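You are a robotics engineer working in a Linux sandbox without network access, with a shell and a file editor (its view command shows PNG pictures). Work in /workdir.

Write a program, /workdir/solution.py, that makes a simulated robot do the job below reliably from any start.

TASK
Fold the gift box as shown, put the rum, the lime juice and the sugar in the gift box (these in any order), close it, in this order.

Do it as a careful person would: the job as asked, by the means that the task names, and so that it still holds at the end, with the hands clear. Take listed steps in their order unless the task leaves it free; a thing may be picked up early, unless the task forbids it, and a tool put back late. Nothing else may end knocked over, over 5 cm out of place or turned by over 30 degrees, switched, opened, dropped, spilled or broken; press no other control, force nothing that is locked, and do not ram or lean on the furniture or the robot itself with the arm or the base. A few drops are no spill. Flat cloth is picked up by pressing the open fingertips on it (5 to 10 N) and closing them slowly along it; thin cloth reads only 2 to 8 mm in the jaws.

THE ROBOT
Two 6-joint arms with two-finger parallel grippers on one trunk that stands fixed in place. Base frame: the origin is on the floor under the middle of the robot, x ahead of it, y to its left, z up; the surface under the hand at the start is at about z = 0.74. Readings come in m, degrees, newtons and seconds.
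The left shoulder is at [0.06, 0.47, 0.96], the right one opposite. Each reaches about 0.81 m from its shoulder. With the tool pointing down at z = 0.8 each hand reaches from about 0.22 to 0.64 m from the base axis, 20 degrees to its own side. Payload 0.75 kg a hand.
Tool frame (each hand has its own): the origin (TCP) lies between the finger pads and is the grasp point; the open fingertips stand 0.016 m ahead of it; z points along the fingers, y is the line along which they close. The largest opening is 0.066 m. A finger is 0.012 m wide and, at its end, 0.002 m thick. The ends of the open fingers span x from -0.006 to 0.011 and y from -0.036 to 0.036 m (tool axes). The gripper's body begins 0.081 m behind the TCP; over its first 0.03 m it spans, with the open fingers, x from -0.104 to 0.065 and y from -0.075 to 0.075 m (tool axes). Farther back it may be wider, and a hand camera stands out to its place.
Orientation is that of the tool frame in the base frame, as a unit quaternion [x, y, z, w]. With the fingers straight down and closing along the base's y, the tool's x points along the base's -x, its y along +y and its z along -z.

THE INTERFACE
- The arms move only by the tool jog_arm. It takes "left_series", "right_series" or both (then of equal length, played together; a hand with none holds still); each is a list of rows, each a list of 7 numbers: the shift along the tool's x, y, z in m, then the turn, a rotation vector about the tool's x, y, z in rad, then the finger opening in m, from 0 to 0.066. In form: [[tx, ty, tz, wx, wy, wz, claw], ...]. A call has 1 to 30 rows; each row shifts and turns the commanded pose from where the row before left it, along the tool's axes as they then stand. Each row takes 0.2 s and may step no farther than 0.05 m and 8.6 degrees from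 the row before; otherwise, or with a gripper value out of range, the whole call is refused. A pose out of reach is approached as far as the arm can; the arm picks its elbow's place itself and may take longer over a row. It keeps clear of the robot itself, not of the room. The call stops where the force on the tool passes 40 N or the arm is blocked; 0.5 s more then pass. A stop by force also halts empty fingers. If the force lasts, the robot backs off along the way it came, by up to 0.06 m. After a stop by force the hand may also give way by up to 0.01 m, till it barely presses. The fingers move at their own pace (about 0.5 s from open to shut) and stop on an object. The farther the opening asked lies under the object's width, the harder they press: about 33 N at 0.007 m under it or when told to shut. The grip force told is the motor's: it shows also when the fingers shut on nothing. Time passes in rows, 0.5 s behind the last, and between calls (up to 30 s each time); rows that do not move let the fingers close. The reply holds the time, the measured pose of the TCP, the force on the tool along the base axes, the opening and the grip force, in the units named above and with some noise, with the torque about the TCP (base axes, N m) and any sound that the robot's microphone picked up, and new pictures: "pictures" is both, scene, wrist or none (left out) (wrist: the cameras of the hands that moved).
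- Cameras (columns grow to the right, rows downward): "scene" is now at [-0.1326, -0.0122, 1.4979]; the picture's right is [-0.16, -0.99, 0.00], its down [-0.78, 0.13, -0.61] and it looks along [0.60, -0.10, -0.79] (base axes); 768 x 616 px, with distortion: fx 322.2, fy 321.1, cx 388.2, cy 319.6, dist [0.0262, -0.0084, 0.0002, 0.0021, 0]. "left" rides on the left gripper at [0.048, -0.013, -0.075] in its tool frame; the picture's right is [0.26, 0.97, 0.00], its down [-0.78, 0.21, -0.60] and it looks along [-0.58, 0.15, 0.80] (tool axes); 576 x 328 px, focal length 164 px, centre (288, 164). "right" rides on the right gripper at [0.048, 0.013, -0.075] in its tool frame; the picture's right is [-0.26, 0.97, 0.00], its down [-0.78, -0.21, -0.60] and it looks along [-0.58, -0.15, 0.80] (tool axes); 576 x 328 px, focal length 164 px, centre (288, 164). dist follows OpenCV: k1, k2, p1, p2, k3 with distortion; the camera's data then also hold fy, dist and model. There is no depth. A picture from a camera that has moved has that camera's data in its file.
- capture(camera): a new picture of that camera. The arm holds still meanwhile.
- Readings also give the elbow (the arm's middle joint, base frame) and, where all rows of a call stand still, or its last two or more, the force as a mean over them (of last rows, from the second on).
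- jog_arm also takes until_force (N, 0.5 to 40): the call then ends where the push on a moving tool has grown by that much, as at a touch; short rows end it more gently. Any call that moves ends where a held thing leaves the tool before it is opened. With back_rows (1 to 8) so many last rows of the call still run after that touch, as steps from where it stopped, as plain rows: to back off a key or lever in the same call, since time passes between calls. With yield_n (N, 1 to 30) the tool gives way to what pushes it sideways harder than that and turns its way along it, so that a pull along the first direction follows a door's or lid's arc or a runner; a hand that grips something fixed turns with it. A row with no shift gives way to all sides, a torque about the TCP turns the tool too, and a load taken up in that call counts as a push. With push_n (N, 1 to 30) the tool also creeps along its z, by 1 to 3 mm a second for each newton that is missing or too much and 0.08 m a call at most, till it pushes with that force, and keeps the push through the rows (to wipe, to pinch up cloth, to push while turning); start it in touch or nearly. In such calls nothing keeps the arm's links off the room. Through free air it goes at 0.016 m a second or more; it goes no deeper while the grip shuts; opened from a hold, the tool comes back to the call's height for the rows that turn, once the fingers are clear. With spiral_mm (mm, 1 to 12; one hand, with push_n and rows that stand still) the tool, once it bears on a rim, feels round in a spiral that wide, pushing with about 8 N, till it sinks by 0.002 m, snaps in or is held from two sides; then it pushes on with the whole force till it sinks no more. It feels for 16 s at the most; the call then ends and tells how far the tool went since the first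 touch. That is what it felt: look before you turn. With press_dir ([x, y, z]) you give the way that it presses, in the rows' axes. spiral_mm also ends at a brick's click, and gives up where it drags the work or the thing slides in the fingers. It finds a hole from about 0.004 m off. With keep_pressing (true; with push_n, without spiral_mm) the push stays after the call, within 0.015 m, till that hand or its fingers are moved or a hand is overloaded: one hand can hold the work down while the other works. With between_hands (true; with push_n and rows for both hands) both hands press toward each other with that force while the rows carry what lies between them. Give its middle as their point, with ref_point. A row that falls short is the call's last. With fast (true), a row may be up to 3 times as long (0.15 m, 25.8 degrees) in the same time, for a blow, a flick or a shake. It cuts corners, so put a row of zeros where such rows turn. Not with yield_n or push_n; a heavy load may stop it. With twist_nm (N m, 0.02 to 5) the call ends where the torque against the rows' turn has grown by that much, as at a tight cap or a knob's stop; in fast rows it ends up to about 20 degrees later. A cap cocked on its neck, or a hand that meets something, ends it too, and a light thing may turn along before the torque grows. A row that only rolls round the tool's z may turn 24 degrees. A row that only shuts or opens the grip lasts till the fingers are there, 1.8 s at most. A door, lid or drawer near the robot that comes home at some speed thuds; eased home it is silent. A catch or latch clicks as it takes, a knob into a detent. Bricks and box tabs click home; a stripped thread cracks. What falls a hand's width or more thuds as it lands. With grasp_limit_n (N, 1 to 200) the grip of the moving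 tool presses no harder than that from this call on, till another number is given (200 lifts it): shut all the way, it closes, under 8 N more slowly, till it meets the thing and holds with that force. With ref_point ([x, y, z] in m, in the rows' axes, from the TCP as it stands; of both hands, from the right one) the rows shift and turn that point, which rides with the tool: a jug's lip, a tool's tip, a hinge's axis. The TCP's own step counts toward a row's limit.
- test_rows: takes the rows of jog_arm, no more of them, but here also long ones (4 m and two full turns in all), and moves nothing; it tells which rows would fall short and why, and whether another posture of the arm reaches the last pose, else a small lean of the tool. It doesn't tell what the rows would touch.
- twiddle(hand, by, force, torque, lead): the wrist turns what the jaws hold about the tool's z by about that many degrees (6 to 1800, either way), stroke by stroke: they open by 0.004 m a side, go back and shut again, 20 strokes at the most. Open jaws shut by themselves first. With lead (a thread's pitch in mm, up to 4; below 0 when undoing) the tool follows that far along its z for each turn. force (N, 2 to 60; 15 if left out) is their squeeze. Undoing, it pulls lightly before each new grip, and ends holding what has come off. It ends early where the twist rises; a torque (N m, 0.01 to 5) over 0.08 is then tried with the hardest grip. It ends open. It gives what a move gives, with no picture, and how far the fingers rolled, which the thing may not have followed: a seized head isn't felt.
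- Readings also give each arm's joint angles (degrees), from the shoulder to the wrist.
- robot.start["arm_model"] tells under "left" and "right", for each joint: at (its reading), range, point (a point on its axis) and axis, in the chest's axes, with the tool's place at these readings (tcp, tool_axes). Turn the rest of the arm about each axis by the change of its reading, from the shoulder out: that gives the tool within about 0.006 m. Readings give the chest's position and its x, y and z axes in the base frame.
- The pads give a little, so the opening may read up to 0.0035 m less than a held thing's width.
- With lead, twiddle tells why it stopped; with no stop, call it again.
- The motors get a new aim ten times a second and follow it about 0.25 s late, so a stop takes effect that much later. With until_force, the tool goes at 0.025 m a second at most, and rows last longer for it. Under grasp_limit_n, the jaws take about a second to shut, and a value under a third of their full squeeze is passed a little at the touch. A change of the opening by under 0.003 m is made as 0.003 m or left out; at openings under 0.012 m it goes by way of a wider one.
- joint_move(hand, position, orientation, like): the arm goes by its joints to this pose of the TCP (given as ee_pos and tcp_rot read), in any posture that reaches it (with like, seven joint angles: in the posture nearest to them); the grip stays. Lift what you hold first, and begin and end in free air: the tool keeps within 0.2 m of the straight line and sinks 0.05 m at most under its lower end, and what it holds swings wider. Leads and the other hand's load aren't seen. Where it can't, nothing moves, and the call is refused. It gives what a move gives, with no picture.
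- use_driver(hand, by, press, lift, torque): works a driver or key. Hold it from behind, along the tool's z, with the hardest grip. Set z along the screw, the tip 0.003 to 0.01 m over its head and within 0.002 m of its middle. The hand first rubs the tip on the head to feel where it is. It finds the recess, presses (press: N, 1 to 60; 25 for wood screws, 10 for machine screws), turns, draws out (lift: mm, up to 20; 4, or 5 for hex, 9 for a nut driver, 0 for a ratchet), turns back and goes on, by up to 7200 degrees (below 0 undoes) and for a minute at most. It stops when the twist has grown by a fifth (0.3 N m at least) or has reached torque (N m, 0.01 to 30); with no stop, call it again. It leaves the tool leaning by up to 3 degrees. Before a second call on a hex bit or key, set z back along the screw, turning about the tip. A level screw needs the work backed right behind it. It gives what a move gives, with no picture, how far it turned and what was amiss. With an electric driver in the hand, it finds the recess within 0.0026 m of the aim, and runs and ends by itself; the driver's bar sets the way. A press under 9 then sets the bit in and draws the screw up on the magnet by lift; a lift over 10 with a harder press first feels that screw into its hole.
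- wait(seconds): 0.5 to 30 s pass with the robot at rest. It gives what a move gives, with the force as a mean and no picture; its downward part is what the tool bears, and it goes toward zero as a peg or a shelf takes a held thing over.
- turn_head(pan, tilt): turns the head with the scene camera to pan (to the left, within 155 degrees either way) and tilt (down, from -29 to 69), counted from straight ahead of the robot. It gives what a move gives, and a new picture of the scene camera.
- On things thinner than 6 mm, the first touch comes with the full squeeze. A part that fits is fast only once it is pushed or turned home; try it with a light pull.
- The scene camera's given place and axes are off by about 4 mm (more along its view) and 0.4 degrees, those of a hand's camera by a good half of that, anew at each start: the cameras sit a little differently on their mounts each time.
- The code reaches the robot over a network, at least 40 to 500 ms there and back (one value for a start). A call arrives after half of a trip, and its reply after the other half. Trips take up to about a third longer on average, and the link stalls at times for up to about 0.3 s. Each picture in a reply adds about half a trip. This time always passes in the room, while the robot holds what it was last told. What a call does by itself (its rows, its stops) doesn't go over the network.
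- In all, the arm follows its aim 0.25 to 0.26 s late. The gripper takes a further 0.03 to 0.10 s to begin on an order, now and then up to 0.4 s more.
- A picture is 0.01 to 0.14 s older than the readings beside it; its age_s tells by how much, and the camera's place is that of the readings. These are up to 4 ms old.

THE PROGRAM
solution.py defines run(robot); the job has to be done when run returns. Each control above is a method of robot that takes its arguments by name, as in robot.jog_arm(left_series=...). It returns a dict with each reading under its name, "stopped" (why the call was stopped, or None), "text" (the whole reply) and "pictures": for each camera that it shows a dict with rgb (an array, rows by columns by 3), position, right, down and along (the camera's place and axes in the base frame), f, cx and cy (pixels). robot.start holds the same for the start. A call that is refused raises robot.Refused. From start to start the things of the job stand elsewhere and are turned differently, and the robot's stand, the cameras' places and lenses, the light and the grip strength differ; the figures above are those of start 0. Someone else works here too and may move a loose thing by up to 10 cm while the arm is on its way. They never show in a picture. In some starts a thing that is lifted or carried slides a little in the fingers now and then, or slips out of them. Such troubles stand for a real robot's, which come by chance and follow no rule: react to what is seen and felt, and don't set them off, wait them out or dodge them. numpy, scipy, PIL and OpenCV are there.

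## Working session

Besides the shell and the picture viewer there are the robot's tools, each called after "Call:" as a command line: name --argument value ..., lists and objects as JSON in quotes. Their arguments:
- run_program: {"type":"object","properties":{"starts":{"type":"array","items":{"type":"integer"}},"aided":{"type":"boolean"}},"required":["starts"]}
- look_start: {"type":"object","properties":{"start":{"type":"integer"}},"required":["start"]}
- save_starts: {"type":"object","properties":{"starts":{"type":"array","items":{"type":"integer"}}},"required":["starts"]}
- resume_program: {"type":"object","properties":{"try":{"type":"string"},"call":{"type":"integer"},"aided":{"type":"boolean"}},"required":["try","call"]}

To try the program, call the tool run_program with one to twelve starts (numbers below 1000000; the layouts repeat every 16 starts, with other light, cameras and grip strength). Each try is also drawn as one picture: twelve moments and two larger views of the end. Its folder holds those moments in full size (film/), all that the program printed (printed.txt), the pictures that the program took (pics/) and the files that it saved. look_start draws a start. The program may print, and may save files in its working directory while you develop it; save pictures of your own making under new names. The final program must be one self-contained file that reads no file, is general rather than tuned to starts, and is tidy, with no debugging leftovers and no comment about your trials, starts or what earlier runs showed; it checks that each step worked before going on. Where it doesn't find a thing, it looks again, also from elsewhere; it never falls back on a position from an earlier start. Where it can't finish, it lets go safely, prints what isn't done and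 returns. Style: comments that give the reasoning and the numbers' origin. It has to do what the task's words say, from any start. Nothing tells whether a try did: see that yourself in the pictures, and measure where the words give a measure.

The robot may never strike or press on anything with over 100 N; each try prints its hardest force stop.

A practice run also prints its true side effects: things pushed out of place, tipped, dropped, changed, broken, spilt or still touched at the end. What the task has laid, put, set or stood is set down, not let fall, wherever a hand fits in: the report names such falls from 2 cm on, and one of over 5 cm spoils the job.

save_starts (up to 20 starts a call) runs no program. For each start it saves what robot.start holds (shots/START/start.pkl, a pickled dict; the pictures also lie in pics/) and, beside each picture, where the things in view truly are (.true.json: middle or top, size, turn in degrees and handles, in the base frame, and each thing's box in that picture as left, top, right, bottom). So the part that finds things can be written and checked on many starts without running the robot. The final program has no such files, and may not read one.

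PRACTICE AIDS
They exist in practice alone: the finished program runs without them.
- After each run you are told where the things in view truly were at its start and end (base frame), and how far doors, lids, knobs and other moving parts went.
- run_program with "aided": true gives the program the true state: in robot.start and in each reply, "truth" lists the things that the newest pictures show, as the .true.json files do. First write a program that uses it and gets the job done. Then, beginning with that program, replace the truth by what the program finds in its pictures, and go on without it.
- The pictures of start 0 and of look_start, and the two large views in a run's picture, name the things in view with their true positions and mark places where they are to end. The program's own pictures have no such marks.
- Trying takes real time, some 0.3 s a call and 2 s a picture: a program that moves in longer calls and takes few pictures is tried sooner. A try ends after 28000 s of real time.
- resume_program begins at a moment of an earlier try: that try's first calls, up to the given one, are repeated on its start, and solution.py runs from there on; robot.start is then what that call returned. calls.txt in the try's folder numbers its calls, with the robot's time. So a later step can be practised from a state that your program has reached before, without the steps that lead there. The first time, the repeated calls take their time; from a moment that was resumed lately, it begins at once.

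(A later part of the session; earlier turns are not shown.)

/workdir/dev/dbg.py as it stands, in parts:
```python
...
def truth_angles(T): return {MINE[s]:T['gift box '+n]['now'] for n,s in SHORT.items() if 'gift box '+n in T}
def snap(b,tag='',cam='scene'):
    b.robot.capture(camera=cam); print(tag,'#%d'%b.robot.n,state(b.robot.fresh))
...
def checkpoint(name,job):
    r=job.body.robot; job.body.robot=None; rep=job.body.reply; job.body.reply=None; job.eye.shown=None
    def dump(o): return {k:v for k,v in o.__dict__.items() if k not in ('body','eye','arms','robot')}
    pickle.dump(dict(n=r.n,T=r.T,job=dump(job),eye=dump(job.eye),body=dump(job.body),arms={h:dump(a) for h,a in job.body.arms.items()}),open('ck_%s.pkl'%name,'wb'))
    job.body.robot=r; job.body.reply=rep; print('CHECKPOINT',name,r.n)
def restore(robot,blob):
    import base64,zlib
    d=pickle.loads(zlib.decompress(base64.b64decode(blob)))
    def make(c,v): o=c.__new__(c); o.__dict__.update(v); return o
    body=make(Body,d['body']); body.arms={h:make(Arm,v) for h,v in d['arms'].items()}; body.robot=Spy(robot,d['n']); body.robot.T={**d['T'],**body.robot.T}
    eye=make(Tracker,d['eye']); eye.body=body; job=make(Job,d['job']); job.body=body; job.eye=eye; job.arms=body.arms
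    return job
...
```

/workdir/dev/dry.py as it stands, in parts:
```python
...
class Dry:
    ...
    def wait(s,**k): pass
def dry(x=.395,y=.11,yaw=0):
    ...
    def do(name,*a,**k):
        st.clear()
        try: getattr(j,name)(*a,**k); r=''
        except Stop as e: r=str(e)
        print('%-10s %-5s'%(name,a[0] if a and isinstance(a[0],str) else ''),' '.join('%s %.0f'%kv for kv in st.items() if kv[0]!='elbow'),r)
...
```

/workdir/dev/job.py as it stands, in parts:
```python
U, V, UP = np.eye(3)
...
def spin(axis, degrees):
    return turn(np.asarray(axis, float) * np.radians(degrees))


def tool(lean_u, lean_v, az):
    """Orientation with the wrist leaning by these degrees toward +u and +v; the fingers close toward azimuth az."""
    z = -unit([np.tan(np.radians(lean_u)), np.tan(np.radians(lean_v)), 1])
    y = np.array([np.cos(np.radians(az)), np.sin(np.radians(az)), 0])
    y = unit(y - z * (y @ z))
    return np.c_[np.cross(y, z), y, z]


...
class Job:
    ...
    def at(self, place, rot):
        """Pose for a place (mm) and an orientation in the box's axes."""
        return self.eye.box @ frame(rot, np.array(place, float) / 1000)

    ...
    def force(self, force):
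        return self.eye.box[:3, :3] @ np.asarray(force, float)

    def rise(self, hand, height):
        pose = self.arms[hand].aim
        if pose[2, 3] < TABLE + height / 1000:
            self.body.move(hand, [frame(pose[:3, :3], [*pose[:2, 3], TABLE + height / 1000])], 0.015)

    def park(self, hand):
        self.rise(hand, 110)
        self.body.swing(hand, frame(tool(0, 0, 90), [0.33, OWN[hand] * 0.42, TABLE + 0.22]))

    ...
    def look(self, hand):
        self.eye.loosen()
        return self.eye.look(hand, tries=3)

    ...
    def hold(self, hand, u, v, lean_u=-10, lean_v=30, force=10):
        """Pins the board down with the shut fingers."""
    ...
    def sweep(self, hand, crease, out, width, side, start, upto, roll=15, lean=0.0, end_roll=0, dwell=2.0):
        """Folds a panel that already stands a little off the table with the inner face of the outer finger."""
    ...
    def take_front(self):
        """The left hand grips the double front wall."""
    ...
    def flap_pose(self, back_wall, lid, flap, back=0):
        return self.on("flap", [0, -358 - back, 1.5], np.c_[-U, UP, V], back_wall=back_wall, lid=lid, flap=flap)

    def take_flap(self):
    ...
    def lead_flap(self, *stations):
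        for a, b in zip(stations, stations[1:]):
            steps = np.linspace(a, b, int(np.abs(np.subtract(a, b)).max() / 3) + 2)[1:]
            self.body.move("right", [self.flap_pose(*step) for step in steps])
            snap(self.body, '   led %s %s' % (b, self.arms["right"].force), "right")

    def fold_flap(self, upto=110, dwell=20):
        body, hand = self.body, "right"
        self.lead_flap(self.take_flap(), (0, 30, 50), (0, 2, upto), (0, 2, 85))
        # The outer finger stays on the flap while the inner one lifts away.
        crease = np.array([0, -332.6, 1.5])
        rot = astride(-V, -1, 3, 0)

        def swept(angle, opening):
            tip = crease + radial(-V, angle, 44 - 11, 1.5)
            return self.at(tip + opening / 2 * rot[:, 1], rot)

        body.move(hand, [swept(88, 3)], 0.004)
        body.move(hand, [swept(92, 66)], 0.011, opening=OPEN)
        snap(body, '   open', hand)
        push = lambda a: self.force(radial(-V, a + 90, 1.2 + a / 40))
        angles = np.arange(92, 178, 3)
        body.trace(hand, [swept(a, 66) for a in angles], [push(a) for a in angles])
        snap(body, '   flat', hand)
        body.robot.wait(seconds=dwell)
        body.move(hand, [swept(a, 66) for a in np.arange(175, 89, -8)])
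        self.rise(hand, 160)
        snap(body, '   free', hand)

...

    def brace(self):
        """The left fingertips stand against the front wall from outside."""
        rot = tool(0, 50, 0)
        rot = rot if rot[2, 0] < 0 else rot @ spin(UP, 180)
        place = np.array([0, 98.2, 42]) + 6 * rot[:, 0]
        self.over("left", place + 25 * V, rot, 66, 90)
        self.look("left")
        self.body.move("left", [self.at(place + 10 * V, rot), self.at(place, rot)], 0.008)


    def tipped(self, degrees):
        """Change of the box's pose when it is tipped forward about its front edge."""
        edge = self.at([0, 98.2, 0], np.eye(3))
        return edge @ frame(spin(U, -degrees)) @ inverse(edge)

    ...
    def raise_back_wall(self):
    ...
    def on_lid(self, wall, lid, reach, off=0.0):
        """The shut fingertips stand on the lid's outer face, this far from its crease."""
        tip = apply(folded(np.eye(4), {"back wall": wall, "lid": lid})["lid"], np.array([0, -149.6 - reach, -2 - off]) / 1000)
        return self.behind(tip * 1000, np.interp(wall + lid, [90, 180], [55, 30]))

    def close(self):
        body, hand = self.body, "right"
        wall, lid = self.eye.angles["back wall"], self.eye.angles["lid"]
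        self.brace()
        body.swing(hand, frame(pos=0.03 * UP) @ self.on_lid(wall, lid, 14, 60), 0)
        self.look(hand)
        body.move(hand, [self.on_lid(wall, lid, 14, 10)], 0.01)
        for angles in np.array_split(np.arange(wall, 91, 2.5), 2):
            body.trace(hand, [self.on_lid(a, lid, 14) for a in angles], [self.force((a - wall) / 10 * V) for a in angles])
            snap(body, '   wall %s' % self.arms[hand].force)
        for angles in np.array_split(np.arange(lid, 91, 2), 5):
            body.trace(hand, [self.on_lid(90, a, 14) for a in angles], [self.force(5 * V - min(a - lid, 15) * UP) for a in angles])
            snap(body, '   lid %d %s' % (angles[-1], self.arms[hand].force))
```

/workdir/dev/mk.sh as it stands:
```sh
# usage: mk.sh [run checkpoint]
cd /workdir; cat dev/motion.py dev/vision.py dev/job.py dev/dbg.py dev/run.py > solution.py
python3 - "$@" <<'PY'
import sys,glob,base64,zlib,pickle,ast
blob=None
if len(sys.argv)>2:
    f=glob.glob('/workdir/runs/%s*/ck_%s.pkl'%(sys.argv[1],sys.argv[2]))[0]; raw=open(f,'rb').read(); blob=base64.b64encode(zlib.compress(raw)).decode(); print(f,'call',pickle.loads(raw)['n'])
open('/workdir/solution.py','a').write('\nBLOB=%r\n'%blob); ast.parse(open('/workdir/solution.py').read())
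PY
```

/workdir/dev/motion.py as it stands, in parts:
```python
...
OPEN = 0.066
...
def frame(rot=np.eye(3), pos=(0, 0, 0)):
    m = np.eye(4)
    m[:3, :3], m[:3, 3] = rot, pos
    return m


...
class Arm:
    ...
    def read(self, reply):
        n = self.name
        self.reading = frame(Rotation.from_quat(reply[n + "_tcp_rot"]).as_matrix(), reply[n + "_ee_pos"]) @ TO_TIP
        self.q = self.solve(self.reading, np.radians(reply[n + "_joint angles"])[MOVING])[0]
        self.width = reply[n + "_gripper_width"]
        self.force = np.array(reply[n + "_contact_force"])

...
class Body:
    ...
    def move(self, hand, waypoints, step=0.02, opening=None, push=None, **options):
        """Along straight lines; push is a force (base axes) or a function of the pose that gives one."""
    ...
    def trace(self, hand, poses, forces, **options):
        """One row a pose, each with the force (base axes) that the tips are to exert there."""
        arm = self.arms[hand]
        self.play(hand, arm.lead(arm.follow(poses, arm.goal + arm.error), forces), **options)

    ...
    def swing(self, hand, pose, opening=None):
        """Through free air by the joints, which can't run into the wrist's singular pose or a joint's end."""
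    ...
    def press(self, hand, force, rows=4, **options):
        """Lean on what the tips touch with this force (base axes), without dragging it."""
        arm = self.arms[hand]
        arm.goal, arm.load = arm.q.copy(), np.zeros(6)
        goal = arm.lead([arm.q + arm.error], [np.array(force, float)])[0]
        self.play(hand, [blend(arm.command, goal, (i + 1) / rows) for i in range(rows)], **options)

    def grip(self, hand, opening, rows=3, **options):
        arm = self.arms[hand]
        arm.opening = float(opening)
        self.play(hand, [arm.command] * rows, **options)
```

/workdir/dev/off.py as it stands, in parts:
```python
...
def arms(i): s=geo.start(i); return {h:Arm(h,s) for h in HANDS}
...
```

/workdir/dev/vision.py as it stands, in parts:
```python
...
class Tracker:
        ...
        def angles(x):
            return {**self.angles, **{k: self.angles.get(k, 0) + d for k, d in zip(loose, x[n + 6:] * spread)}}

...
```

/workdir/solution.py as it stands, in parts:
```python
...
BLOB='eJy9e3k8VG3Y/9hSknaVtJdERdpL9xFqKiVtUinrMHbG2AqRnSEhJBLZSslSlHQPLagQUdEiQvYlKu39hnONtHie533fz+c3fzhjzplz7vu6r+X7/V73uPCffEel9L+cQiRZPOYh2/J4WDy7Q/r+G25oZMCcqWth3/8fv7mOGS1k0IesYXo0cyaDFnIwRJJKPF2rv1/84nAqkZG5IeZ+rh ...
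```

Call:
resume_program --try "069_start9" --call 449 --aided true

```text
start 9: the program ran to its end; ended at 926 s after 6 calls; force stops 0; side effects: none; picture: runs/071_start9/film.png
truly, at the start (base frame, m): gift box middle [0.406, 0.096, 0.741], turned 180.0 degrees; rum middle [0.667, 0.404, 0.751], turned 123.0 degrees; gift box inside top [0.405, 0.094, 0.743], turned 180.0 degrees; lime juice middle [0.609, -0.444, 0.75], turned 69.0 degrees; sugar middle [0.325, -0.393, 0.751], turned -136.0 degrees; gift box front wall middle [0.406, 0.219, 0.741], turned to -0.0 degrees (shut 90.0, open 0.0); gift box wall top middle [0.407, 0.249, 0.741], turned to -0.0 degrees (shut 90.0, open 0.0); gift box right front ear middle [0.288, 0.219, 0.741], turned to -0.0 degrees (shut 90.0, open 0.0); gift box inner wall middle [0.407, 0.278, 0.741], turned to -0.0 degrees (shut 90.0, open 0.0); gift box right side middle [0.287, 0.097, 0.741], turned to 0.0 degrees (shut 90.0, open 0.0); gift box left front ear middle [0.524, 0.217, 0.741], turned to -0.0 degrees (shut 90.0, open 0.0); gift box right lid wing middle [0.296, -0.148, 0.741], turned to 0.0 degrees (shut 90.0, open 0.0); gift box left side middle [0.524, 0.095, 0.741], turned to 0.0 degrees (shut 90.0, open 0.0); gift box lid middle [0.404, -0.145, 0.741], turned to 0.0 degrees (shut 90.0, open 0.0); gift box right back ear middle [0.287, -0.026, 0.741], turned to 0.0 degrees (shut 90.0, open 0.0); gift box back wall middle [0.405, -0.027, 0.741], turned to -0.0 degrees (shut 90.0, open 0.0)
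truly, at the end (base frame, m): gift box middle [0.364, 0.077, 0.741], turned 180.0 degrees; rum middle [0.667, 0.404, 0.751], turned 123.0 degrees; gift box inside top [0.364, 0.075, 0.743], turned 180.0 degrees; lime juice middle [0.609, -0.444, 0.75], turned 69.0 degrees; sugar middle [0.325, -0.393, 0.751], turned -136.0 degrees; leaflet middle [0.688, 0.086, 0.873], turned -85.0 degrees; gift box left side middle [0.456, 0.077, 0.768], turned to 89.7 degrees (shut 90.0, open 0.0); gift box wall top middle [0.365, 0.171, 0.795], turned to 81.5 degrees (shut 90.0, open 0.0); gift box inner wall middle [0.365, 0.167, 0.769], turned to 97.6 degrees (shut 90.0, open 0.0); gift box front wall middle [0.365, 0.174, 0.768], turned to 89.5 degrees (shut 90.0, open 0.0); gift box lid flap middle [0.364, 0.002, 0.954], turned to 103.3 degrees (shut 90.0, open 0.0); gift box lid middle [0.363, -0.035, 0.873], turned to 49.1 degrees (shut 90.0, open 0.0); gift box back wall middle [0.363, -0.036, 0.762], turned to 51.7 degrees (shut 90.0, open 0.0); gift box right lid wing middle [0.28, -0.014, 0.873], turned to 98.8 degrees (shut 90.0, open 0.0); gift box right side middle [0.272, 0.078, 0.768], turned to 89.8 degrees (shut 90.0, open 0.0)
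truly, parts that move: gift box front wall turns from 90 (shut) to 0 (open) degrees: -0 at the start, -0 to 89.6 on the way, 89.5 at the end; gift box wall top turns from 90 (shut) to 0 (open) degrees: -0 at the start, -0 to 81.5 on the way, 81.5 at the end; gift box right front ear turns from 90 (shut) to 0 (open) degrees: -0 at the start, -0 to -0 on the way, -0 at the end; gift box inner wall turns from 90 (shut) to 0 (open) degrees: -0 at the start, -0 to 97.6 on the way, 97.6 at the end; gift box right side turns from 90 (shut) to 0 (open) degrees: 0 at the start, 0 to 89.8 on the way, 89.8 at the end; gift box left front ear turns from 90 (shut) to 0 (open) degrees: -0 at the start, -0 to -0 on the way, -0 at the end; gift box right lid wing turns from 90 (shut) to 0 (open) degrees: 0 at the start, 0 to 98.9 on the way, 98.8 at the end; gift box left side turns from 90 (shut) to 0 (open) degrees: 0 at the start, 0 to 89.7 on the way, 89.7 at the end
[662. 140. 906.] 0.027666565859498064
 #455 FW90 WT82 IW98 fS90 nS90 nW99 LID49 BW52
[672.5  40.5 906. ] 0.027666565859498154
the left hand can't reach [0.7 0.  0.9]
[681.9 -49.  906. ] 0.027666565859498123
the left hand can't reach [ 0.7 -0.   0.9]
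```

```bash
cd /workdir; python3 - <<'EOF'
import glob
from PIL import Image
f=sorted(glob.glob('runs/071*/pics/*left.png'),key=lambda f:int(f.split('/')[-1].split('_')[0]))[-1]
Image.open(f).resize((1440,820),Image.LANCZOS).save('/tmp/a.png')
EOF
```

```text
(no output)
```

View /tmp/a.png

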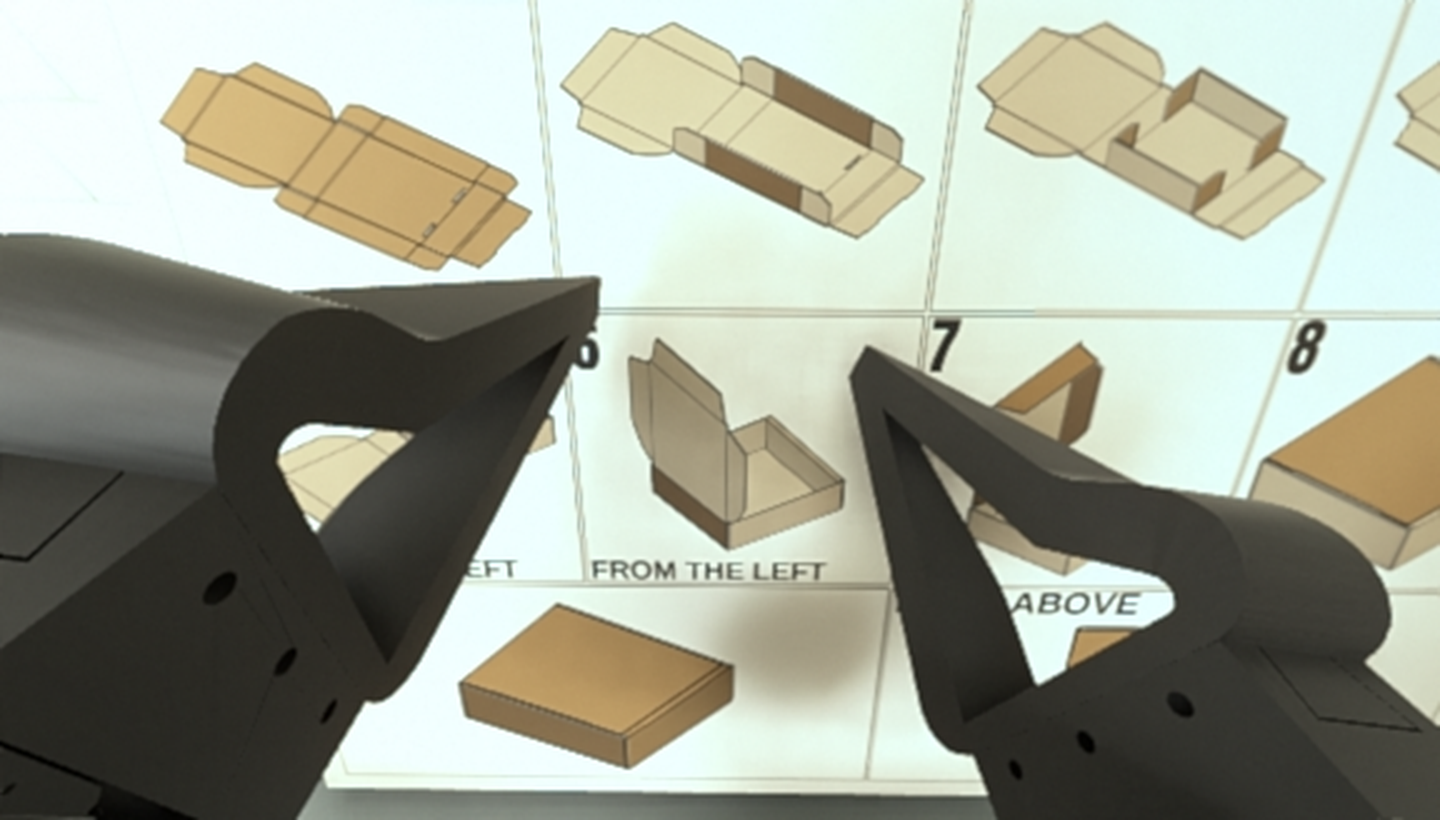

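```bash
cd /workdir; python3 - <<'EOF'
s=open('dev/job.py').read()
s=s.replace("def fold_flap(self, upto=110, dwell=20):","def fold_flap(self, upto=110, dwell=20, flat=175):").replace("angles = np.arange(92, 178, 3)","angles = np.arange(92, flat + 3, 3)").replace("np.arange(175, 89, -8)","np.arange(flat, 79, -8)")
s=s[:s.index('    def close(self):')]
s+='''    def close(self, stay=75):
        body, hand = self.body, "right"
        wall, lid = self.eye.angles["back wall"], self.eye.angles["lid"]
        self.brace()
        body.swing(hand, frame(pos=0.03 * UP) @ self.on_lid(wall, lid, 14, 60), 0)
        self.look(hand)
        body.move(hand, [self.on_lid(wall, lid, 14, 10)], 0.01)
        last = np.array([wall, lid, 0, 0])
        for station in ((stay, lid, 2, 0), (stay, 65, 2, 3), (stay, 85, 2, 6), (stay, 97, 2, 8), (90, 90, 5, 10), (90, 90, 12, 15)):
            steps = np.linspace(last, station, 13)[1:]
            body.trace(hand, [self.on_lid(w, a, 14) for w, a, _, _ in steps], [self.force(f * V - d * UP) for _, _, f, d in steps])
            snap(body, '   %s %s' % (station, self.arms[hand].force))
            last = station

    def let_go(self):
        b = self.body
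        b.move('right',[self.on_lid(90,90,14)]*3,push=self.force(-3*UP)); snap(b)
        b.move('right',[self.on_lid(90,90,14,10)],0.002); snap(b)
        b.move('right',[self.on_lid(90,90,-30,60)],0.01); snap(b)
        b.move('left',[frame(pos=[0,0.03,0.03])@self.arms['left'].aim],0.01)
        b.robot.wait(seconds=10); snap(b)
'''
open('dev/job.py','w').write(s)
EOF
cat > dev/run.py <<'EOF'
def run(robot):
    j=restore(robot,BLOB); b=j.body
    def true(): snap(b); j.eye.angles.update(truth_angles(b.robot.T))
    try:
        true(); j.fold_flap(110,1,140); true(); checkpoint('flap',j)
        for su in (1,-1):
            j.sweep('right',(su*87.2,-258),su*U,45.2,su,65,162,10,-su*5-5,dwell=3); true()
        checkpoint('wings',j)
        j.raise_back_wall(); true(); checkpoint('open',j)
        b.grip('left',0.04,3); j.rise('left',90); true()
        j.close(); checkpoint('closing',j); j.let_go()
    except Stop as e: print(e); snap(b,'','right'); snap(b)
EOF
sh dev/mk.sh 066 wing-1
```

```text
/workdir/runs/066_start9/ck_wing-1.pkl call 348
```

Call:
resume_program --try "066_start9" --call 348 --aided true

```text
start 9: the program ran to its end; ended at 886 s after 98 calls; force stops 1, the hardest at 40 N; side effects: kit box front is still touched; kit box lid is still touched; picture: runs/072_start9/film.png
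truly, at the start (base frame, m): gift box middle [0.406, 0.096, 0.741], turned 180.0 degrees; rum middle [0.667, 0.404, 0.751], turned 123.0 degrees; gift box inside top [0.405, 0.094, 0.743], turned 180.0 degrees; lime juice middle [0.609, -0.444, 0.75], turned 69.0 degrees; sugar middle [0.325, -0.393, 0.751], turned -136.0 degrees; gift box front wall middle [0.406, 0.219, 0.741], turned to -0.0 degrees (shut 90.0, open 0.0); gift box wall top middle [0.407, 0.249, 0.741], turned to -0.0 degrees (shut 90.0, open 0.0); gift box right front ear middle [0.288, 0.219, 0.741], turned to -0.0 degrees (shut 90.0, open 0.0); gift box inner wall middle [0.407, 0.278, 0.741], turned to -0.0 degrees (shut 90.0, open 0.0); gift box right side middle [0.287, 0.097, 0.741], turned to 0.0 degrees (shut 90.0, open 0.0); gift box left front ear middle [0.524, 0.217, 0.741], turned to -0.0 degrees (shut 90.0, open 0.0); gift box right lid wing middle [0.296, -0.148, 0.741], turned to 0.0 degrees (shut 90.0, open 0.0); gift box left side middle [0.524, 0.095, 0.741], turned to 0.0 degrees (shut 90.0, open 0.0); gift box lid middle [0.404, -0.145, 0.741], turned to 0.0 degrees (shut 90.0, open 0.0); gift box right back ear middle [0.287, -0.026, 0.741], turned to 0.0 degrees (shut 90.0, open 0.0); gift box back wall middle [0.405, -0.027, 0.741], turned to -0.0 degrees (shut 90.0, open 0.0)
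truly, at the end (base frame, m): gift box middle [0.366, 0.082, 0.741], turned 180.0 degrees; rum middle [0.667, 0.404, 0.751], turned 123.0 degrees; lime juice middle [0.609, -0.444, 0.75], turned 69.0 degrees; sugar middle [0.325, -0.393, 0.751], turned -136.0 degrees; gift box wall top middle [0.366, 0.175, 0.795], turned to 81.8 degrees (shut 90.0, open 0.0); gift box front wall middle [0.366, 0.179, 0.768], turned to 90.3 degrees (shut 90.0, open 0.0); gift box inner wall middle [0.366, 0.172, 0.769], turned to 97.3 degrees (shut 90.0, open 0.0); gift box back wall middle [0.366, -0.014, 0.768], turned to 91.2 degrees (shut 90.0, open 0.0); gift box lid middle [0.366, 0.046, 0.864], turned to 39.0 degrees (shut 90.0, open 0.0); gift box left back ear middle [0.431, 0.0, 0.769], turned to 112.1 degrees (shut 90.0, open 0.0); gift box right back ear middle [0.301, 0.0, 0.768], turned to 112.0 degrees (shut 90.0, open 0.0); gift box left lid wing middle [0.459, 0.063, 0.854], turned to 73.7 degrees (shut 90.0, open 0.0); gift box right lid wing middle [0.269, 0.063, 0.855], turned to 62.3 degrees (shut 90.0, open 0.0); gift box left side middle [0.458, 0.082, 0.768], turned to 88.7 degrees (shut 90.0, open 0.0); gift box right side middle [0.274, 0.083, 0.768], turned to 89.8 degrees (shut 90.0, open 0.0); gift box lid flap middle [0.366, 0.124, 0.922], turned to 81.8 degrees (shut 90.0, open 0.0)
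truly, parts that move: gift box front wall turns from 90 (shut) to 0 (open) degrees: -0 at the start, -0 to 90.4 on the way, 90.3 at the end; gift box wall top turns from 90 (shut) to 0 (open) degrees: -0 at the start, -0 to 83.1 on the way, 81.8 at the end; gift box right front ear turns from 90 (shut) to 0 (open) degrees: -0 at the start, -0 to 89.6 on the way, 89.6 at the end; gift box inner wall turns from 90 (shut) to 0 (open) degrees: -0 at the start, -0 to 99.7 on the way, 97.3 at the end; gift box right side turns from 90 (shut) to 0 (open) degrees: 0 at the start, 0 to 90 on the way, 89.8 at the end; gift box left front ear turns from 90 (shut) to 0 (open) degrees: -0 at the start, -0 to 89.6 on the way, 89.6 at the end; gift box right lid wing turns from 90 (shut) to 0 (open) degrees: 0 at the start, -0.4 to 138.7 on the way, 62.3 at the end; gift box left side turns from 90 (shut) to 0 (open) degrees: 0 at the start, 0 to 89 on the way, 88.7 at the end
 #349 FW90 WT82 IW99 nFE90 fBE102 nBE101 fS89 nS90 nW75 LID52 box[0.365, 0.076, 0.742] -179.0 t0
   flap 1.7
   led (0, 30, 50) [-9.6 -7.1  1.5] #355 fFE90 FL46 fW74 LID33 box[0.366, 0.076, 0.742] -179.0 t0
   led (0, 2, 110) [ -7.6 -11.5   2.7] #357 FL109 LID4 box[0.367, 0.076, 0.742] -179.0 t0
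   led (0, 2, 85) [ 9.7  1.1 -0.1] #359 FL85 box[0.366, 0.077, 0.742] -179.0 t0
   open #362 FL91 BW-2
   flat #364 FL147 LID1 box[0.367, 0.078, 0.742] -179.0 t0
   free #368 FL82 LID7
 #369 
CHECKPOINT flap 369
   sweep [-1.8  1.4 -3. ]
   at 113 #376 fW96 LID5 box[0.362, 0.076, 0.742] 178.0 t0
   at 161 #378 fW129 LID1 box[0.36, 0.076, 0.742] 177.0 t0
   end #380 fW134
 #383 fW78 LID10
   sweep [ 0.2  1.2 -0.3]
   at 113 #391 nW62 LID2
   at 161 #393 box[0.36, 0.076, 0.742] 178.0 t0
   end #395 box[0.361, 0.076, 0.742] 178.0 t0
 #398 
CHECKPOINT wings 398
   under #405 LID4 BW28 box[0.362, 0.08, 0.753] 179.0 t7
   up #408 LID86 BW7 box[0.363, 0.081, 0.754] 179.0 t7
   slid #410 LID78 BW5
   under #412 LID86 box[0.364, 0.082, 0.753] 180.0 t7
   wall 22 [-2.  -7.6 -6.7] #414 LID70 BW17 box[0.364, 0.083, 0.758] 179.0 t9
   wall 47 [-2.1 -6.  -6.9] #416 LID43 BW44 box[0.364, 0.084, 0.758] 179.0 t9
   wall 70 [-1.8 -4.2 -6.3] #418 LID39 BW61 box[0.363, 0.083, 0.759] 179.0 t10
   wall 92 [ -7.3 -12.    1.9] #420 IW97 BW83 box[0.363, 0.083, 0.761] 179.0 t11
 #424 LID35 BW46 box[0.363, 0.078, 0.741] 180.0 t0
CHECKPOINT open 424
 #427 
   (75, 34.8, 2, 0) [-1.7 -3.4 -4.4] #437 LID43 BW75
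   (75, 65, 2, 3) [ -9.5 -12.6  10.7] #439 fW76 LID49 BW78
   (75, 85, 2, 6) [-11.1 -15.1  18.3] #441 LID47 BW82 box[0.364, 0.079, 0.741] 180.0 t0
   (75, 97, 2, 8) [ -8.2 -12.1  21.4] #443 BW84
stopped in row 12 (right hand): the force on the tool passed its limit at 40 N (the readings are from after the stop); the commanded pose is now the measured one
 #445 fBE113 nBE113 fW74 LID39 BW91 box[0.366, 0.082, 0.741] 180.0 t0
 #446
```

```bash
cd /workdir; cat > dev/run.py <<'EOF'
def run(robot):
    j=restore(robot,BLOB); b=j.body
    def true(): snap(b); j.eye.angles.update(truth_angles(b.robot.T))
    try:
        true(); j.lead_flap(j.take_flap(),(0,3,48),(0,3,78)); b.grip('right',0.03,2); b.move('right',[j.flap_pose(0,3,78,70)],0.01); true()
        j.raise_back_wall(); true(); checkpoint('open',j)
        b.grip('left',0.04,3); j.rise('left',90); true()
        j.close(); checkpoint('closing',j); j.let_go()
    except Stop as e: print(e); snap(b,'','right'); snap(b)
EOF
sh dev/mk.sh 069 wings
```

```text
/workdir/runs/069_start9/ck_wings.pkl call 398
```

Call:
resume_program --try "069_start9" --call 398 --aided true

```text
start 9: the program ran to its end; ended at 946 s after 69 calls; force stops 0; side effects: none; picture: runs/073_start9/film.png
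truly, at the start (base frame, m): gift box middle [0.406, 0.096, 0.741], turned 180.0 degrees; rum middle [0.667, 0.404, 0.751], turned 123.0 degrees; gift box inside top [0.405, 0.094, 0.743], turned 180.0 degrees; lime juice middle [0.609, -0.444, 0.75], turned 69.0 degrees; sugar middle [0.325, -0.393, 0.751], turned -136.0 degrees; gift box front wall middle [0.406, 0.219, 0.741], turned to -0.0 degrees (shut 90.0, open 0.0); gift box wall top middle [0.407, 0.249, 0.741], turned to -0.0 degrees (shut 90.0, open 0.0); gift box right front ear middle [0.288, 0.219, 0.741], turned to -0.0 degrees (shut 90.0, open 0.0); gift box inner wall middle [0.407, 0.278, 0.741], turned to -0.0 degrees (shut 90.0, open 0.0); gift box right side middle [0.287, 0.097, 0.741], turned to 0.0 degrees (shut 90.0, open 0.0); gift box left front ear middle [0.524, 0.217, 0.741], turned to -0.0 degrees (shut 90.0, open 0.0); gift box right lid wing middle [0.296, -0.148, 0.741], turned to 0.0 degrees (shut 90.0, open 0.0); gift box left side middle [0.524, 0.095, 0.741], turned to 0.0 degrees (shut 90.0, open 0.0); gift box lid middle [0.404, -0.145, 0.741], turned to 0.0 degrees (shut 90.0, open 0.0); gift box right back ear middle [0.287, -0.026, 0.741], turned to 0.0 degrees (shut 90.0, open 0.0); gift box back wall middle [0.405, -0.027, 0.741], turned to -0.0 degrees (shut 90.0, open 0.0)
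truly, at the end (base frame, m): gift box middle [0.364, 0.079, 0.741], turned 180.0 degrees; rum middle [0.667, 0.404, 0.751], turned 123.0 degrees; gift box inside top [0.364, 0.077, 0.743], turned 180.0 degrees; lime juice middle [0.609, -0.444, 0.75], turned 69.0 degrees; sugar middle [0.325, -0.393, 0.751], turned -136.0 degrees; gift box lid middle [0.364, -0.035, 0.873], turned to 48.4 degrees (shut 90.0, open 0.0); gift box wall top middle [0.364, 0.172, 0.795], turned to 81.8 degrees (shut 90.0, open 0.0); gift box front wall middle [0.364, 0.176, 0.768], turned to 89.5 degrees (shut 90.0, open 0.0); gift box inner wall middle [0.364, 0.169, 0.769], turned to 97.3 degrees (shut 90.0, open 0.0); gift box left lid wing middle [0.447, -0.014, 0.873], turned to 99.9 degrees (shut 90.0, open 0.0); gift box right lid wing middle [0.28, -0.014, 0.873], turned to 99.2 degrees (shut 90.0, open 0.0); gift box lid flap middle [0.364, 0.002, 0.957], turned to 97.3 degrees (shut 90.0, open 0.0); gift box back wall middle [0.364, -0.034, 0.762], turned to 51.6 degrees (shut 90.0, open 0.0); gift box left back ear middle [0.426, -0.013, 0.768], turned to 93.2 degrees (shut 90.0, open 0.0); gift box right back ear middle [0.301, -0.013, 0.768], turned to 91.5 degrees (shut 90.0, open 0.0); gift box right side middle [0.272, 0.079, 0.768], turned to 89.7 degrees (shut 90.0, open 0.0)
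truly, parts that move: gift box front wall turns from 90 (shut) to 0 (open) degrees: -0 at the start, -0 to 90.4 on the way, 89.5 at the end; gift box wall top turns from 90 (shut) to 0 (open) degrees: -0 at the start, -0 to 83.3 on the way, 81.8 at the end; gift box right front ear turns from 90 (shut) to 0 (open) degrees: -0 at the start, -0 to -0 on the way, -0 at the end; gift box inner wall turns from 90 (shut) to 0 (open) degrees: -0 at the start, -0 to 99.1 on the way, 97.3 at the end; gift box right side turns from 90 (shut) to 0 (open) degrees: 0 at the start, 0 to 89.9 on the way, 89.7 at the end; gift box left front ear turns from 90 (shut) to 0 (open) degrees: -0 at the start, -0 to 89.6 on the way, 89.6 at the end; gift box right lid wing turns from 90 (shut) to 0 (open) degrees: 0 at the start, 0 to 172 on the way, 99.2 at the end; gift box left side turns from 90 (shut) to 0 (open) degrees: 0 at the start, 0 to 90.7 on the way, 90.7 at the end
 #399 FW90 WT82 IW99 fFE90 nBE101 FL104 fS89 nS90 nW100 LID4 box[0.368, 0.077, 0.742] -179.0 t0
   look ('right', 32, 81, 3.2, False) err [-3.4  2.5] -2.0
   flap 2.0
   led (0, 3, 48) [ 1.4 -5.5  3.4] #405 fBE101 FL51 fW100 box[0.367, 0.078, 0.742] -179.0 t0
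   led (0, 3, 78) [-8.  -9.2  1. ] #407 FL80 box[0.369, 0.079, 0.742] -179.0 t0
 #410 box[0.368, 0.079, 0.742] -179.0 t0
   under #416 FL91 LID12 BW-8 box[0.365, 0.083, 0.752] -180.0 t6
   up #419 LID87 BW7 box[0.362, 0.082, 0.754] 180.0 t7
   slid #421 LID82
   under #423 LID87 BW4 box[0.364, 0.084, 0.754] 180.0 t7
   wall 22 [-1.3 -9.4 -4.9] #425 LID68 BW22 box[0.364, 0.085, 0.757] 180.0 t9
   wall 47 [-2.  -5.7 -6.1] #427 LID41 BW49 box[0.363, 0.085, 0.758] 179.0 t9
   wall 70 [-1.5 -5.  -6.3] #429 BW66 box[0.362, 0.083, 0.76] 179.0 t10
   wall 92 [ -8.3 -13.9   2.7] #431 IW97 FL94 LID37 BW90 box[0.362, 0.083, 0.762] 179.0 t11
 #435 BW48 box[0.363, 0.079, 0.741] 180.0 t0
CHECKPOINT open 435
 #438 box[0.363, 0.078, 0.741] 180.0 t0
   (75, 37.4, 2, 0) [-1.4 -3.3 -4.4] #448 LID46 BW73
   (75, 65, 2, 3) [ -7.7 -10.4   9.6] #450 fBE108 fW98 LID55 BW77 box[0.363, 0.079, 0.741] 180.0 t0
   (75, 85, 2, 6) [-6.2 -9.6 15.3] #452 fBE114 BW81
   (75, 97, 2, 8) [-7.7 -7.9 18.1] #454 fBE110 fW101 LID57
   (90, 90, 5, 10) [ -8.  -15.   17.3] #456 fBE98 nBE96 FL98 fS91 LID92 BW91
   (90, 90, 12, 15) [ -2.1 -14.8  18.6] #458 box[0.363, 0.08, 0.741] 180.0 t0
CHECKPOINT closing 458
 #460 nBE94 BW88 box[0.363, 0.079, 0.741] 180.0 t0
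 #462 fBE93 nBE92 LID67 BW85 box[0.364, 0.079, 0.741] 180.0 t0
 #464 LID48 BW52
 #467
```

```bash
cd /workdir; cat > /tmp/d.py <<'EOF'
exec(open('/workdir/dev/dry.py').read())
for y in (.077,.04):
 for lid in (45,55):
  for su in (1,-1):
    for tilt in (20,30,35):
        j=dry(.366,y,0); j.eye.angles={'back wall':0,'lid':lid,'far wing':0,'near wing':0}
        j.take_front(); print(y,lid,su,tilt,end=' ')
        j.do('fold_wing',su,160,tilt)
EOF
python3 /tmp/d.py
```

```text
0.077 45 1 20 fold_wing        hands 231 table 117 plate 99 -card -548 straight 71 J5 21 limit 10 
0.077 45 1 30 fold_wing        hands 328 table 109 plate 204 -card -573 straight 57 J5 76 limit 16 the right hand can't reach [ 0.4 -0.2  0.9]
0.077 45 1 35 fold_wing        hands 193 table 102 plate 81 -card -585 straight 45 J5 2 limit 11 
0.077 45 -1 20 fold_wing        hands 255 table 117 plate 19 -card -305 straight 116 J5 4 limit 15 
0.077 45 -1 30 fold_wing         the right hand can't reach [ 0.2 -0.2  0.9]
0.077 45 -1 35 fold_wing         the right hand can't reach [ 0.2 -0.2  0.9]
0.077 55 1 20 fold_wing        hands 193 table 153 plate 106 -card -532 straight 60 J5 22 limit 25 
0.077 55 1 30 fold_wing        hands 168 table 135 plate 94 -card -555 straight 40 J5 15 limit 14 
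0.077 55 1 35 fold_wing        hands 155 table 125 plate 91 -card -568 straight 21 J5 15 limit 5 
0.077 55 -1 20 fold_wing        hands 220 table 153 plate 55 -card -291 straight 107 J5 1 limit 29 
0.077 55 -1 30 fold_wing        hands 202 table 145 plate 47 -card -306 straight 97 J5 15 limit 15 
0.077 55 -1 35 fold_wing        hands 193 table 140 plate 42 -card -316 straight 92 J5 23 limit 12 
0.04 45 1 20 fold_wing        hands 231 table 117 plate 99 -card -548 straight 74 J5 24 limit 3 
0.04 45 1 30 fold_wing        hands 328 table 109 plate 204 -card -573 straight 61 J5 77 limit 18 the right hand can't reach [ 0.4 -0.2  0.9]
0.04 45 1 35 fold_wing        hands 327 table 102 plate 207 -card -585 straight 53 J5 77 limit 14 the right hand can't reach [ 0.4 -0.2  0.9]
0.04 45 -1 20 fold_wing        hands 255 table 117 plate 19 -card -305 straight 120 J5 8 limit 15 
0.04 45 -1 30 fold_wing        hands 380 table 173 plate 75 -card -247 straight 125 J5 12 limit 11 the right hand can't reach [ 0.2 -0.2  0.9]
0.04 45 -1 35 fold_wing         the right hand can't reach [ 0.2 -0.3  0.9]
0.04 55 1 20 fold_wing        hands 193 table 153 plate 106 -card -532 straight 66 J5 23 limit 28 
0.04 55 1 30 fold_wing        hands 168 table 135 plate 94 -card -555 straight 50 J5 12 limit 19 
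0.04 55 1 35 fold_wing        hands 155 table 125 plate 91 -card -568 straight 39 J5 12 limit 12 
0.04 55 -1 20 fold_wing        hands 220 table 153 plate 55 -card -291 straight 112 J5 2 limit 26 
0.04 55 -1 30 fold_wing        hands 202 table 145 plate 47 -card -306 straight 103 J5 12 limit 9 
0.04 55 -1 35 fold_wing        hands 193 table 140 plate 42 -card -316 straight 99 J5 20 limit 8 
```

```bash
cd /workdir; cat > /tmp/d.py <<'EOF'
exec(open('/workdir/dev/dry.py').read())
for v in (-160,-175):
  j=dry(.366,.077,0); j.eye.angles={'back wall':0,'lid':0}
  j.do('hold','left',0,v,0,35)
  for su in (1,-1):
    for lean in (10,20):
        print(su,lean,end=' ')
        j.do('sweep','right',(su*87.2,-270),su*U,45.2,su,60,172,10,-su*lean)
EOF
python3 /tmp/d.py
```

```text
hold       left  hands 279 table 39 plate 133 -card -439 straight 69 J5 33 limit 15 
1 10 sweep      right hands 54 table 86 plate 137 -card -476 straight 81 J5 37 limit 29 
1 20 sweep      right hands 72 table 65 plate 137 -card -479 straight 87 J5 31 limit 31 
-1 10 sweep      right hands 55 table 86 plate 16 -card -427 straight 93 J5 20 limit 40 
-1 20 sweep      right hands 72 table 65 plate 16 -card -366 straight 120 J5 11 limit 42 
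hold       left  hands 265 table 39 plate 133 -card -439 straight 64 J5 34 limit 13 
1 10 sweep      right hands 40 table 86 plate 137 -card -476 straight 81 J5 37 limit 29 
1 20 sweep      right hands 57 table 65 plate 137 -card -479 straight 87 J5 31 limit 31 
-1 10 sweep      right hands 40 table 86 plate 16 -card -427 straight 93 J5 20 limit 40 
-1 20 sweep      right hands 57 table 65 plate 16 -card -366 straight 120 J5 11 limit 42 
```

```bash
cd /workdir; cat > dev/run.py <<'EOF'
def run(robot):
    j=restore(robot,BLOB); b=j.body
    def true(): snap(b); j.eye.angles.update(truth_angles(b.robot.T))
    try:
        true(); j.park('right'); b.grip('left',0.04,3); j.hold('left',0,-162,0,35); true()
        for su in (1,-1):
            j.sweep('right',(su*87.2,-270),su*U,45.2,su,65,160,10,-su*12,dwell=3); true()
        j.park('right'); j.take_front(); true(); checkpoint('wings',j)
        j.raise_back_wall(); true(); checkpoint('open',j)
        b.grip('left',0.04,3); j.rise('left',90); true()
        j.close(84); checkpoint('closing',j); j.let_go()
    except Stop as e: print(e); snap(b,'','right'); snap(b)
EOF
sh dev/mk.sh 072 flap
```

```text
/workdir/runs/072_start9/ck_flap.pkl call 369
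```

Call:
resume_program --try "072_start9" --call 369 --aided true

```text
start 9: the program ran to its end; ended at 931 s after 102 calls; force stops 0; side effects: kit box flap is still touched; picture: runs/074_start9/film.png
truly, at the start (base frame, m): gift box middle [0.406, 0.096, 0.741], turned 180.0 degrees; rum middle [0.667, 0.404, 0.751], turned 123.0 degrees; gift box inside top [0.405, 0.094, 0.743], turned 180.0 degrees; lime juice middle [0.609, -0.444, 0.75], turned 69.0 degrees; sugar middle [0.325, -0.393, 0.751], turned -136.0 degrees; gift box front wall middle [0.406, 0.219, 0.741], turned to -0.0 degrees (shut 90.0, open 0.0); gift box wall top middle [0.407, 0.249, 0.741], turned to -0.0 degrees (shut 90.0, open 0.0); gift box right front ear middle [0.288, 0.219, 0.741], turned to -0.0 degrees (shut 90.0, open 0.0); gift box inner wall middle [0.407, 0.278, 0.741], turned to -0.0 degrees (shut 90.0, open 0.0); gift box right side middle [0.287, 0.097, 0.741], turned to 0.0 degrees (shut 90.0, open 0.0); gift box left front ear middle [0.524, 0.217, 0.741], turned to -0.0 degrees (shut 90.0, open 0.0); gift box right lid wing middle [0.296, -0.148, 0.741], turned to 0.0 degrees (shut 90.0, open 0.0); gift box left side middle [0.524, 0.095, 0.741], turned to 0.0 degrees (shut 90.0, open 0.0); gift box lid middle [0.404, -0.145, 0.741], turned to 0.0 degrees (shut 90.0, open 0.0); gift box right back ear middle [0.287, -0.026, 0.741], turned to 0.0 degrees (shut 90.0, open 0.0); gift box back wall middle [0.405, -0.027, 0.741], turned to -0.0 degrees (shut 90.0, open 0.0)
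truly, at the end (base frame, m): gift box middle [0.364, 0.078, 0.741], turned 180.0 degrees; rum middle [0.667, 0.404, 0.751], turned 123.0 degrees; gift box inside top [0.364, 0.077, 0.743], turned 180.0 degrees; lime juice middle [0.609, -0.444, 0.75], turned 69.0 degrees; sugar middle [0.325, -0.393, 0.751], turned -136.0 degrees; gift box lid middle [0.363, -0.045, 0.875], turned to 41.2 degrees (shut 90.0, open 0.0); gift box wall top middle [0.365, 0.172, 0.795], turned to 81.4 degrees (shut 90.0, open 0.0); gift box front wall middle [0.365, 0.175, 0.768], turned to 89.5 degrees (shut 90.0, open 0.0); gift box inner wall middle [0.365, 0.168, 0.769], turned to 97.7 degrees (shut 90.0, open 0.0); gift box left lid wing middle [0.449, -0.024, 0.877], turned to 94.2 degrees (shut 90.0, open 0.0); gift box right lid wing middle [0.278, -0.023, 0.877], turned to 93.8 degrees (shut 90.0, open 0.0); gift box lid flap middle [0.363, -0.018, 0.971], turned to 72.9 degrees (shut 90.0, open 0.0); gift box back wall middle [0.363, -0.034, 0.763], turned to 52.4 degrees (shut 90.0, open 0.0); gift box left back ear middle [0.427, -0.009, 0.769], turned to 101.6 degrees (shut 90.0, open 0.0); gift box right back ear middle [0.3, -0.009, 0.768], turned to 101.4 degrees (shut 90.0, open 0.0); gift box right side middle [0.272, 0.079, 0.768], turned to 89.7 degrees (shut 90.0, open 0.0)
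truly, parts that move: gift box front wall turns from 90 (shut) to 0 (open) degrees: -0 at the start, -0 to 90.5 on the way, 89.5 at the end; gift box wall top turns from 90 (shut) to 0 (open) degrees: -0 at the start, -0 to 82.8 on the way, 81.4 at the end; gift box right front ear turns from 90 (shut) to 0 (open) degrees: -0 at the start, -0 to -0 on the way, -0 at the end; gift box inner wall turns from 90 (shut) to 0 (open) degrees: -0 at the start, -0 to 99.6 on the way, 97.7 at the end; gift box right side turns from 90 (shut) to 0 (open) degrees: 0 at the start, 0 to 90 on the way, 89.7 at the end; gift box left front ear turns from 90 (shut) to 0 (open) degrees: -0 at the start, -0 to 89.6 on the way, 89.6 at the end; gift box right lid wing turns from 90 (shut) to 0 (open) degrees: 0 at the start, 0 to 161.6 on the way, 93.8 at the end; gift box left side turns from 90 (shut) to 0 (open) degrees: 0 at the start, 0 to 88.9 on the way, 88.8 at the end
 #370 FW90 WT82 IW99 fBE102 nBE101 FL82 fS89 nS90 fW74 nW75 LID7 box[0.367, 0.078, 0.742] -179.0 t0
   hold [-0.9 -1.  -0.4] [ 10.1 -14.4  16.9]
 #378 LID1 BW-2 box[0.367, 0.076, 0.742] -179.0 t0
   sweep [-0.2 -0.7 -2.1]
   at 113 #385 fW118 box[0.367, 0.077, 0.742] -179.0 t0
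   at 158 #387 fW161 box[0.367, 0.077, 0.742] -180.0 t0
   end #389 fW163
 #392 fW95
   sweep [-1.1  0.8 -0.6]
   at 113 #400 nW116 box[0.366, 0.077, 0.742] -180.0 t0
   at 158 #402 nW161
   end #404 
 #407 nW94 box[0.366, 0.078, 0.742] -180.0 t0
   front 8.1 [ 1.4 91.9 13.4]
 #415 box[0.365, 0.078, 0.742] -180.0 t0
CHECKPOINT wings 415
   under #420 LID5 BW29 box[0.365, 0.082, 0.754] -180.0 t7
   up #423 LID84 BW7 box[0.364, 0.082, 0.755] -180.0 t7
   slid #425 LID82 box[0.364, 0.082, 0.756] -180.0 t7
   under #427 LID86 BW5 box[0.365, 0.083, 0.756] -180.0 t7
   wall 22 [-2.8 -6.7 -6. ] #429 LID71 BW18 box[0.365, 0.084, 0.76] 180.0 t10
   wall 47 [-1.  -5.6 -6.6] #431 LID44 BW43 box[0.365, 0.084, 0.761] 180.0 t10
   wall 70 [-1.6 -4.9 -6. ] #433 LID41 BW62 box[0.364, 0.083, 0.762] 180.0 t11
   wall 92 [ -7.4 -13.    1.2] #435 BW84 box[0.365, 0.083, 0.764] 180.0 t11
 #439 LID36 BW48 box[0.363, 0.08, 0.742] -180.0 t0
CHECKPOINT open 439
 #442 box[0.363, 0.079, 0.741] -180.0 t0
   (84, 36.1, 2, 0) [-5.9 -8.7  3.3] #452 LID47 BW82 box[0.364, 0.078, 0.741] 179.0 t0
   (84, 65, 2, 3) [-6.3 -7.7  6.1] #454 fBE95 nBE97 LID64 BW84
   (84, 85, 2, 6) [-3.8 -8.2  9.2] #456 fBE89 nBE89 LID80 BW86
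   (84, 97, 2, 8) [-4.3 -7.7 14.1] #458 FL69 LID82 BW88 box[0.363, 0.078, 0.741] 179.0 t0
   (90, 90, 5, 10) [ -7.7 -15.5  17.5] #460 fBE98 nBE98 FL74 LID79 BW91
   (90, 90, 12, 15) [ -2.6 -18.1  24.5] #462 fBE116 nBE116 FL76 box[0.364, 0.08, 0.741] 179.0 t0
CHECKPOINT closing 462
 #464 fBE102 nBE101 FL73 box[0.364, 0.08, 0.741] 180.0 t0
 #466 LID58 BW89 box[0.364, 0.079, 0.741] 180.0 t0
 #468 LID42 BW53 box[0.364, 0.078, 0.741] 180.0 t0
 #471
```

```bash
cd /workdir; python3 - <<'EOF'
s=open('dev/job.py').read()
a=s.index('    def brace(self):'); b=s.index('    def tipped(')
s=s[:a]+'''    def in_front(self, v, z):
        """The leading corners of the open left fingertips are at (v, z)."""
        rot = tool(0, 50, 0)
        rot = rot if rot[2, 0] < 0 else rot @ spin(UP, 180)
        return self.at(np.array([0, v, z]) + 6 * rot[:, 0], rot)

    def brace(self):
        """The left fingertips stand against the front wall from outside."""
        self.rise("left", 90)
        self.body.swing("left", self.in_front(125, 90), OPEN)
        self.look("left")
        self.body.move("left", [self.in_front(108, 42), self.in_front(98.2, 42)], 0.008)

'''+s[b:]
a=s.index('        last = np.array([wall, lid, 0, 0])'); b=s.index('    def let_go(')
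s=s[:a]+'''        def press(*stations):
            for last, station in zip(stations, stations[1:]):
                steps = np.linspace(last, station, 13)[1:]
                body.trace(hand, [self.on_lid(w, a, 14) for w, a, _, _ in steps], [self.force(f * V - d * UP) for _, _, f, d in steps])
                snap(body, '   %s %s' % (station, self.arms[hand].force))

        press((wall, lid, 0, 0), (stay, lid, 2, 0), (stay, 65, 2, 3), (stay, 85, 2, 6))
        for v, z in ((112, 45), (112, 80), (98, 80), (83, 78), (83, 70)):
            body.move("left", [self.in_front(v, z)], 0.004)
            snap(body, '   left %d %d' % (v, z))
        body.move("left", [self.in_front(112, 72), self.in_front(112, 45), self.in_front(98.2, 42)], 0.006)
        press((stay, 85, 2, 6), (stay, 95, 2, 10), (90, 90, 5, 14), (90, 90, 12, 20))

'''+s[b:]
open('dev/job.py','w').write(s)
EOF
cat > dev/run.py <<'EOF'
def run(robot):
    j=restore(robot,BLOB); b=j.body
    def true(): snap(b); j.eye.angles.update(truth_angles(b.robot.T))
    try:
        true(); b.grip('left',0.04,3); j.rise('left',90); true()
        j.close(84); checkpoint('closing',j); j.let_go()
    except Stop as e: print(e); snap(b,'','right'); snap(b)
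EOF
sh dev/mk.sh 074 open
```

```text
/workdir/runs/074_start9/ck_open.pkl call 439
```

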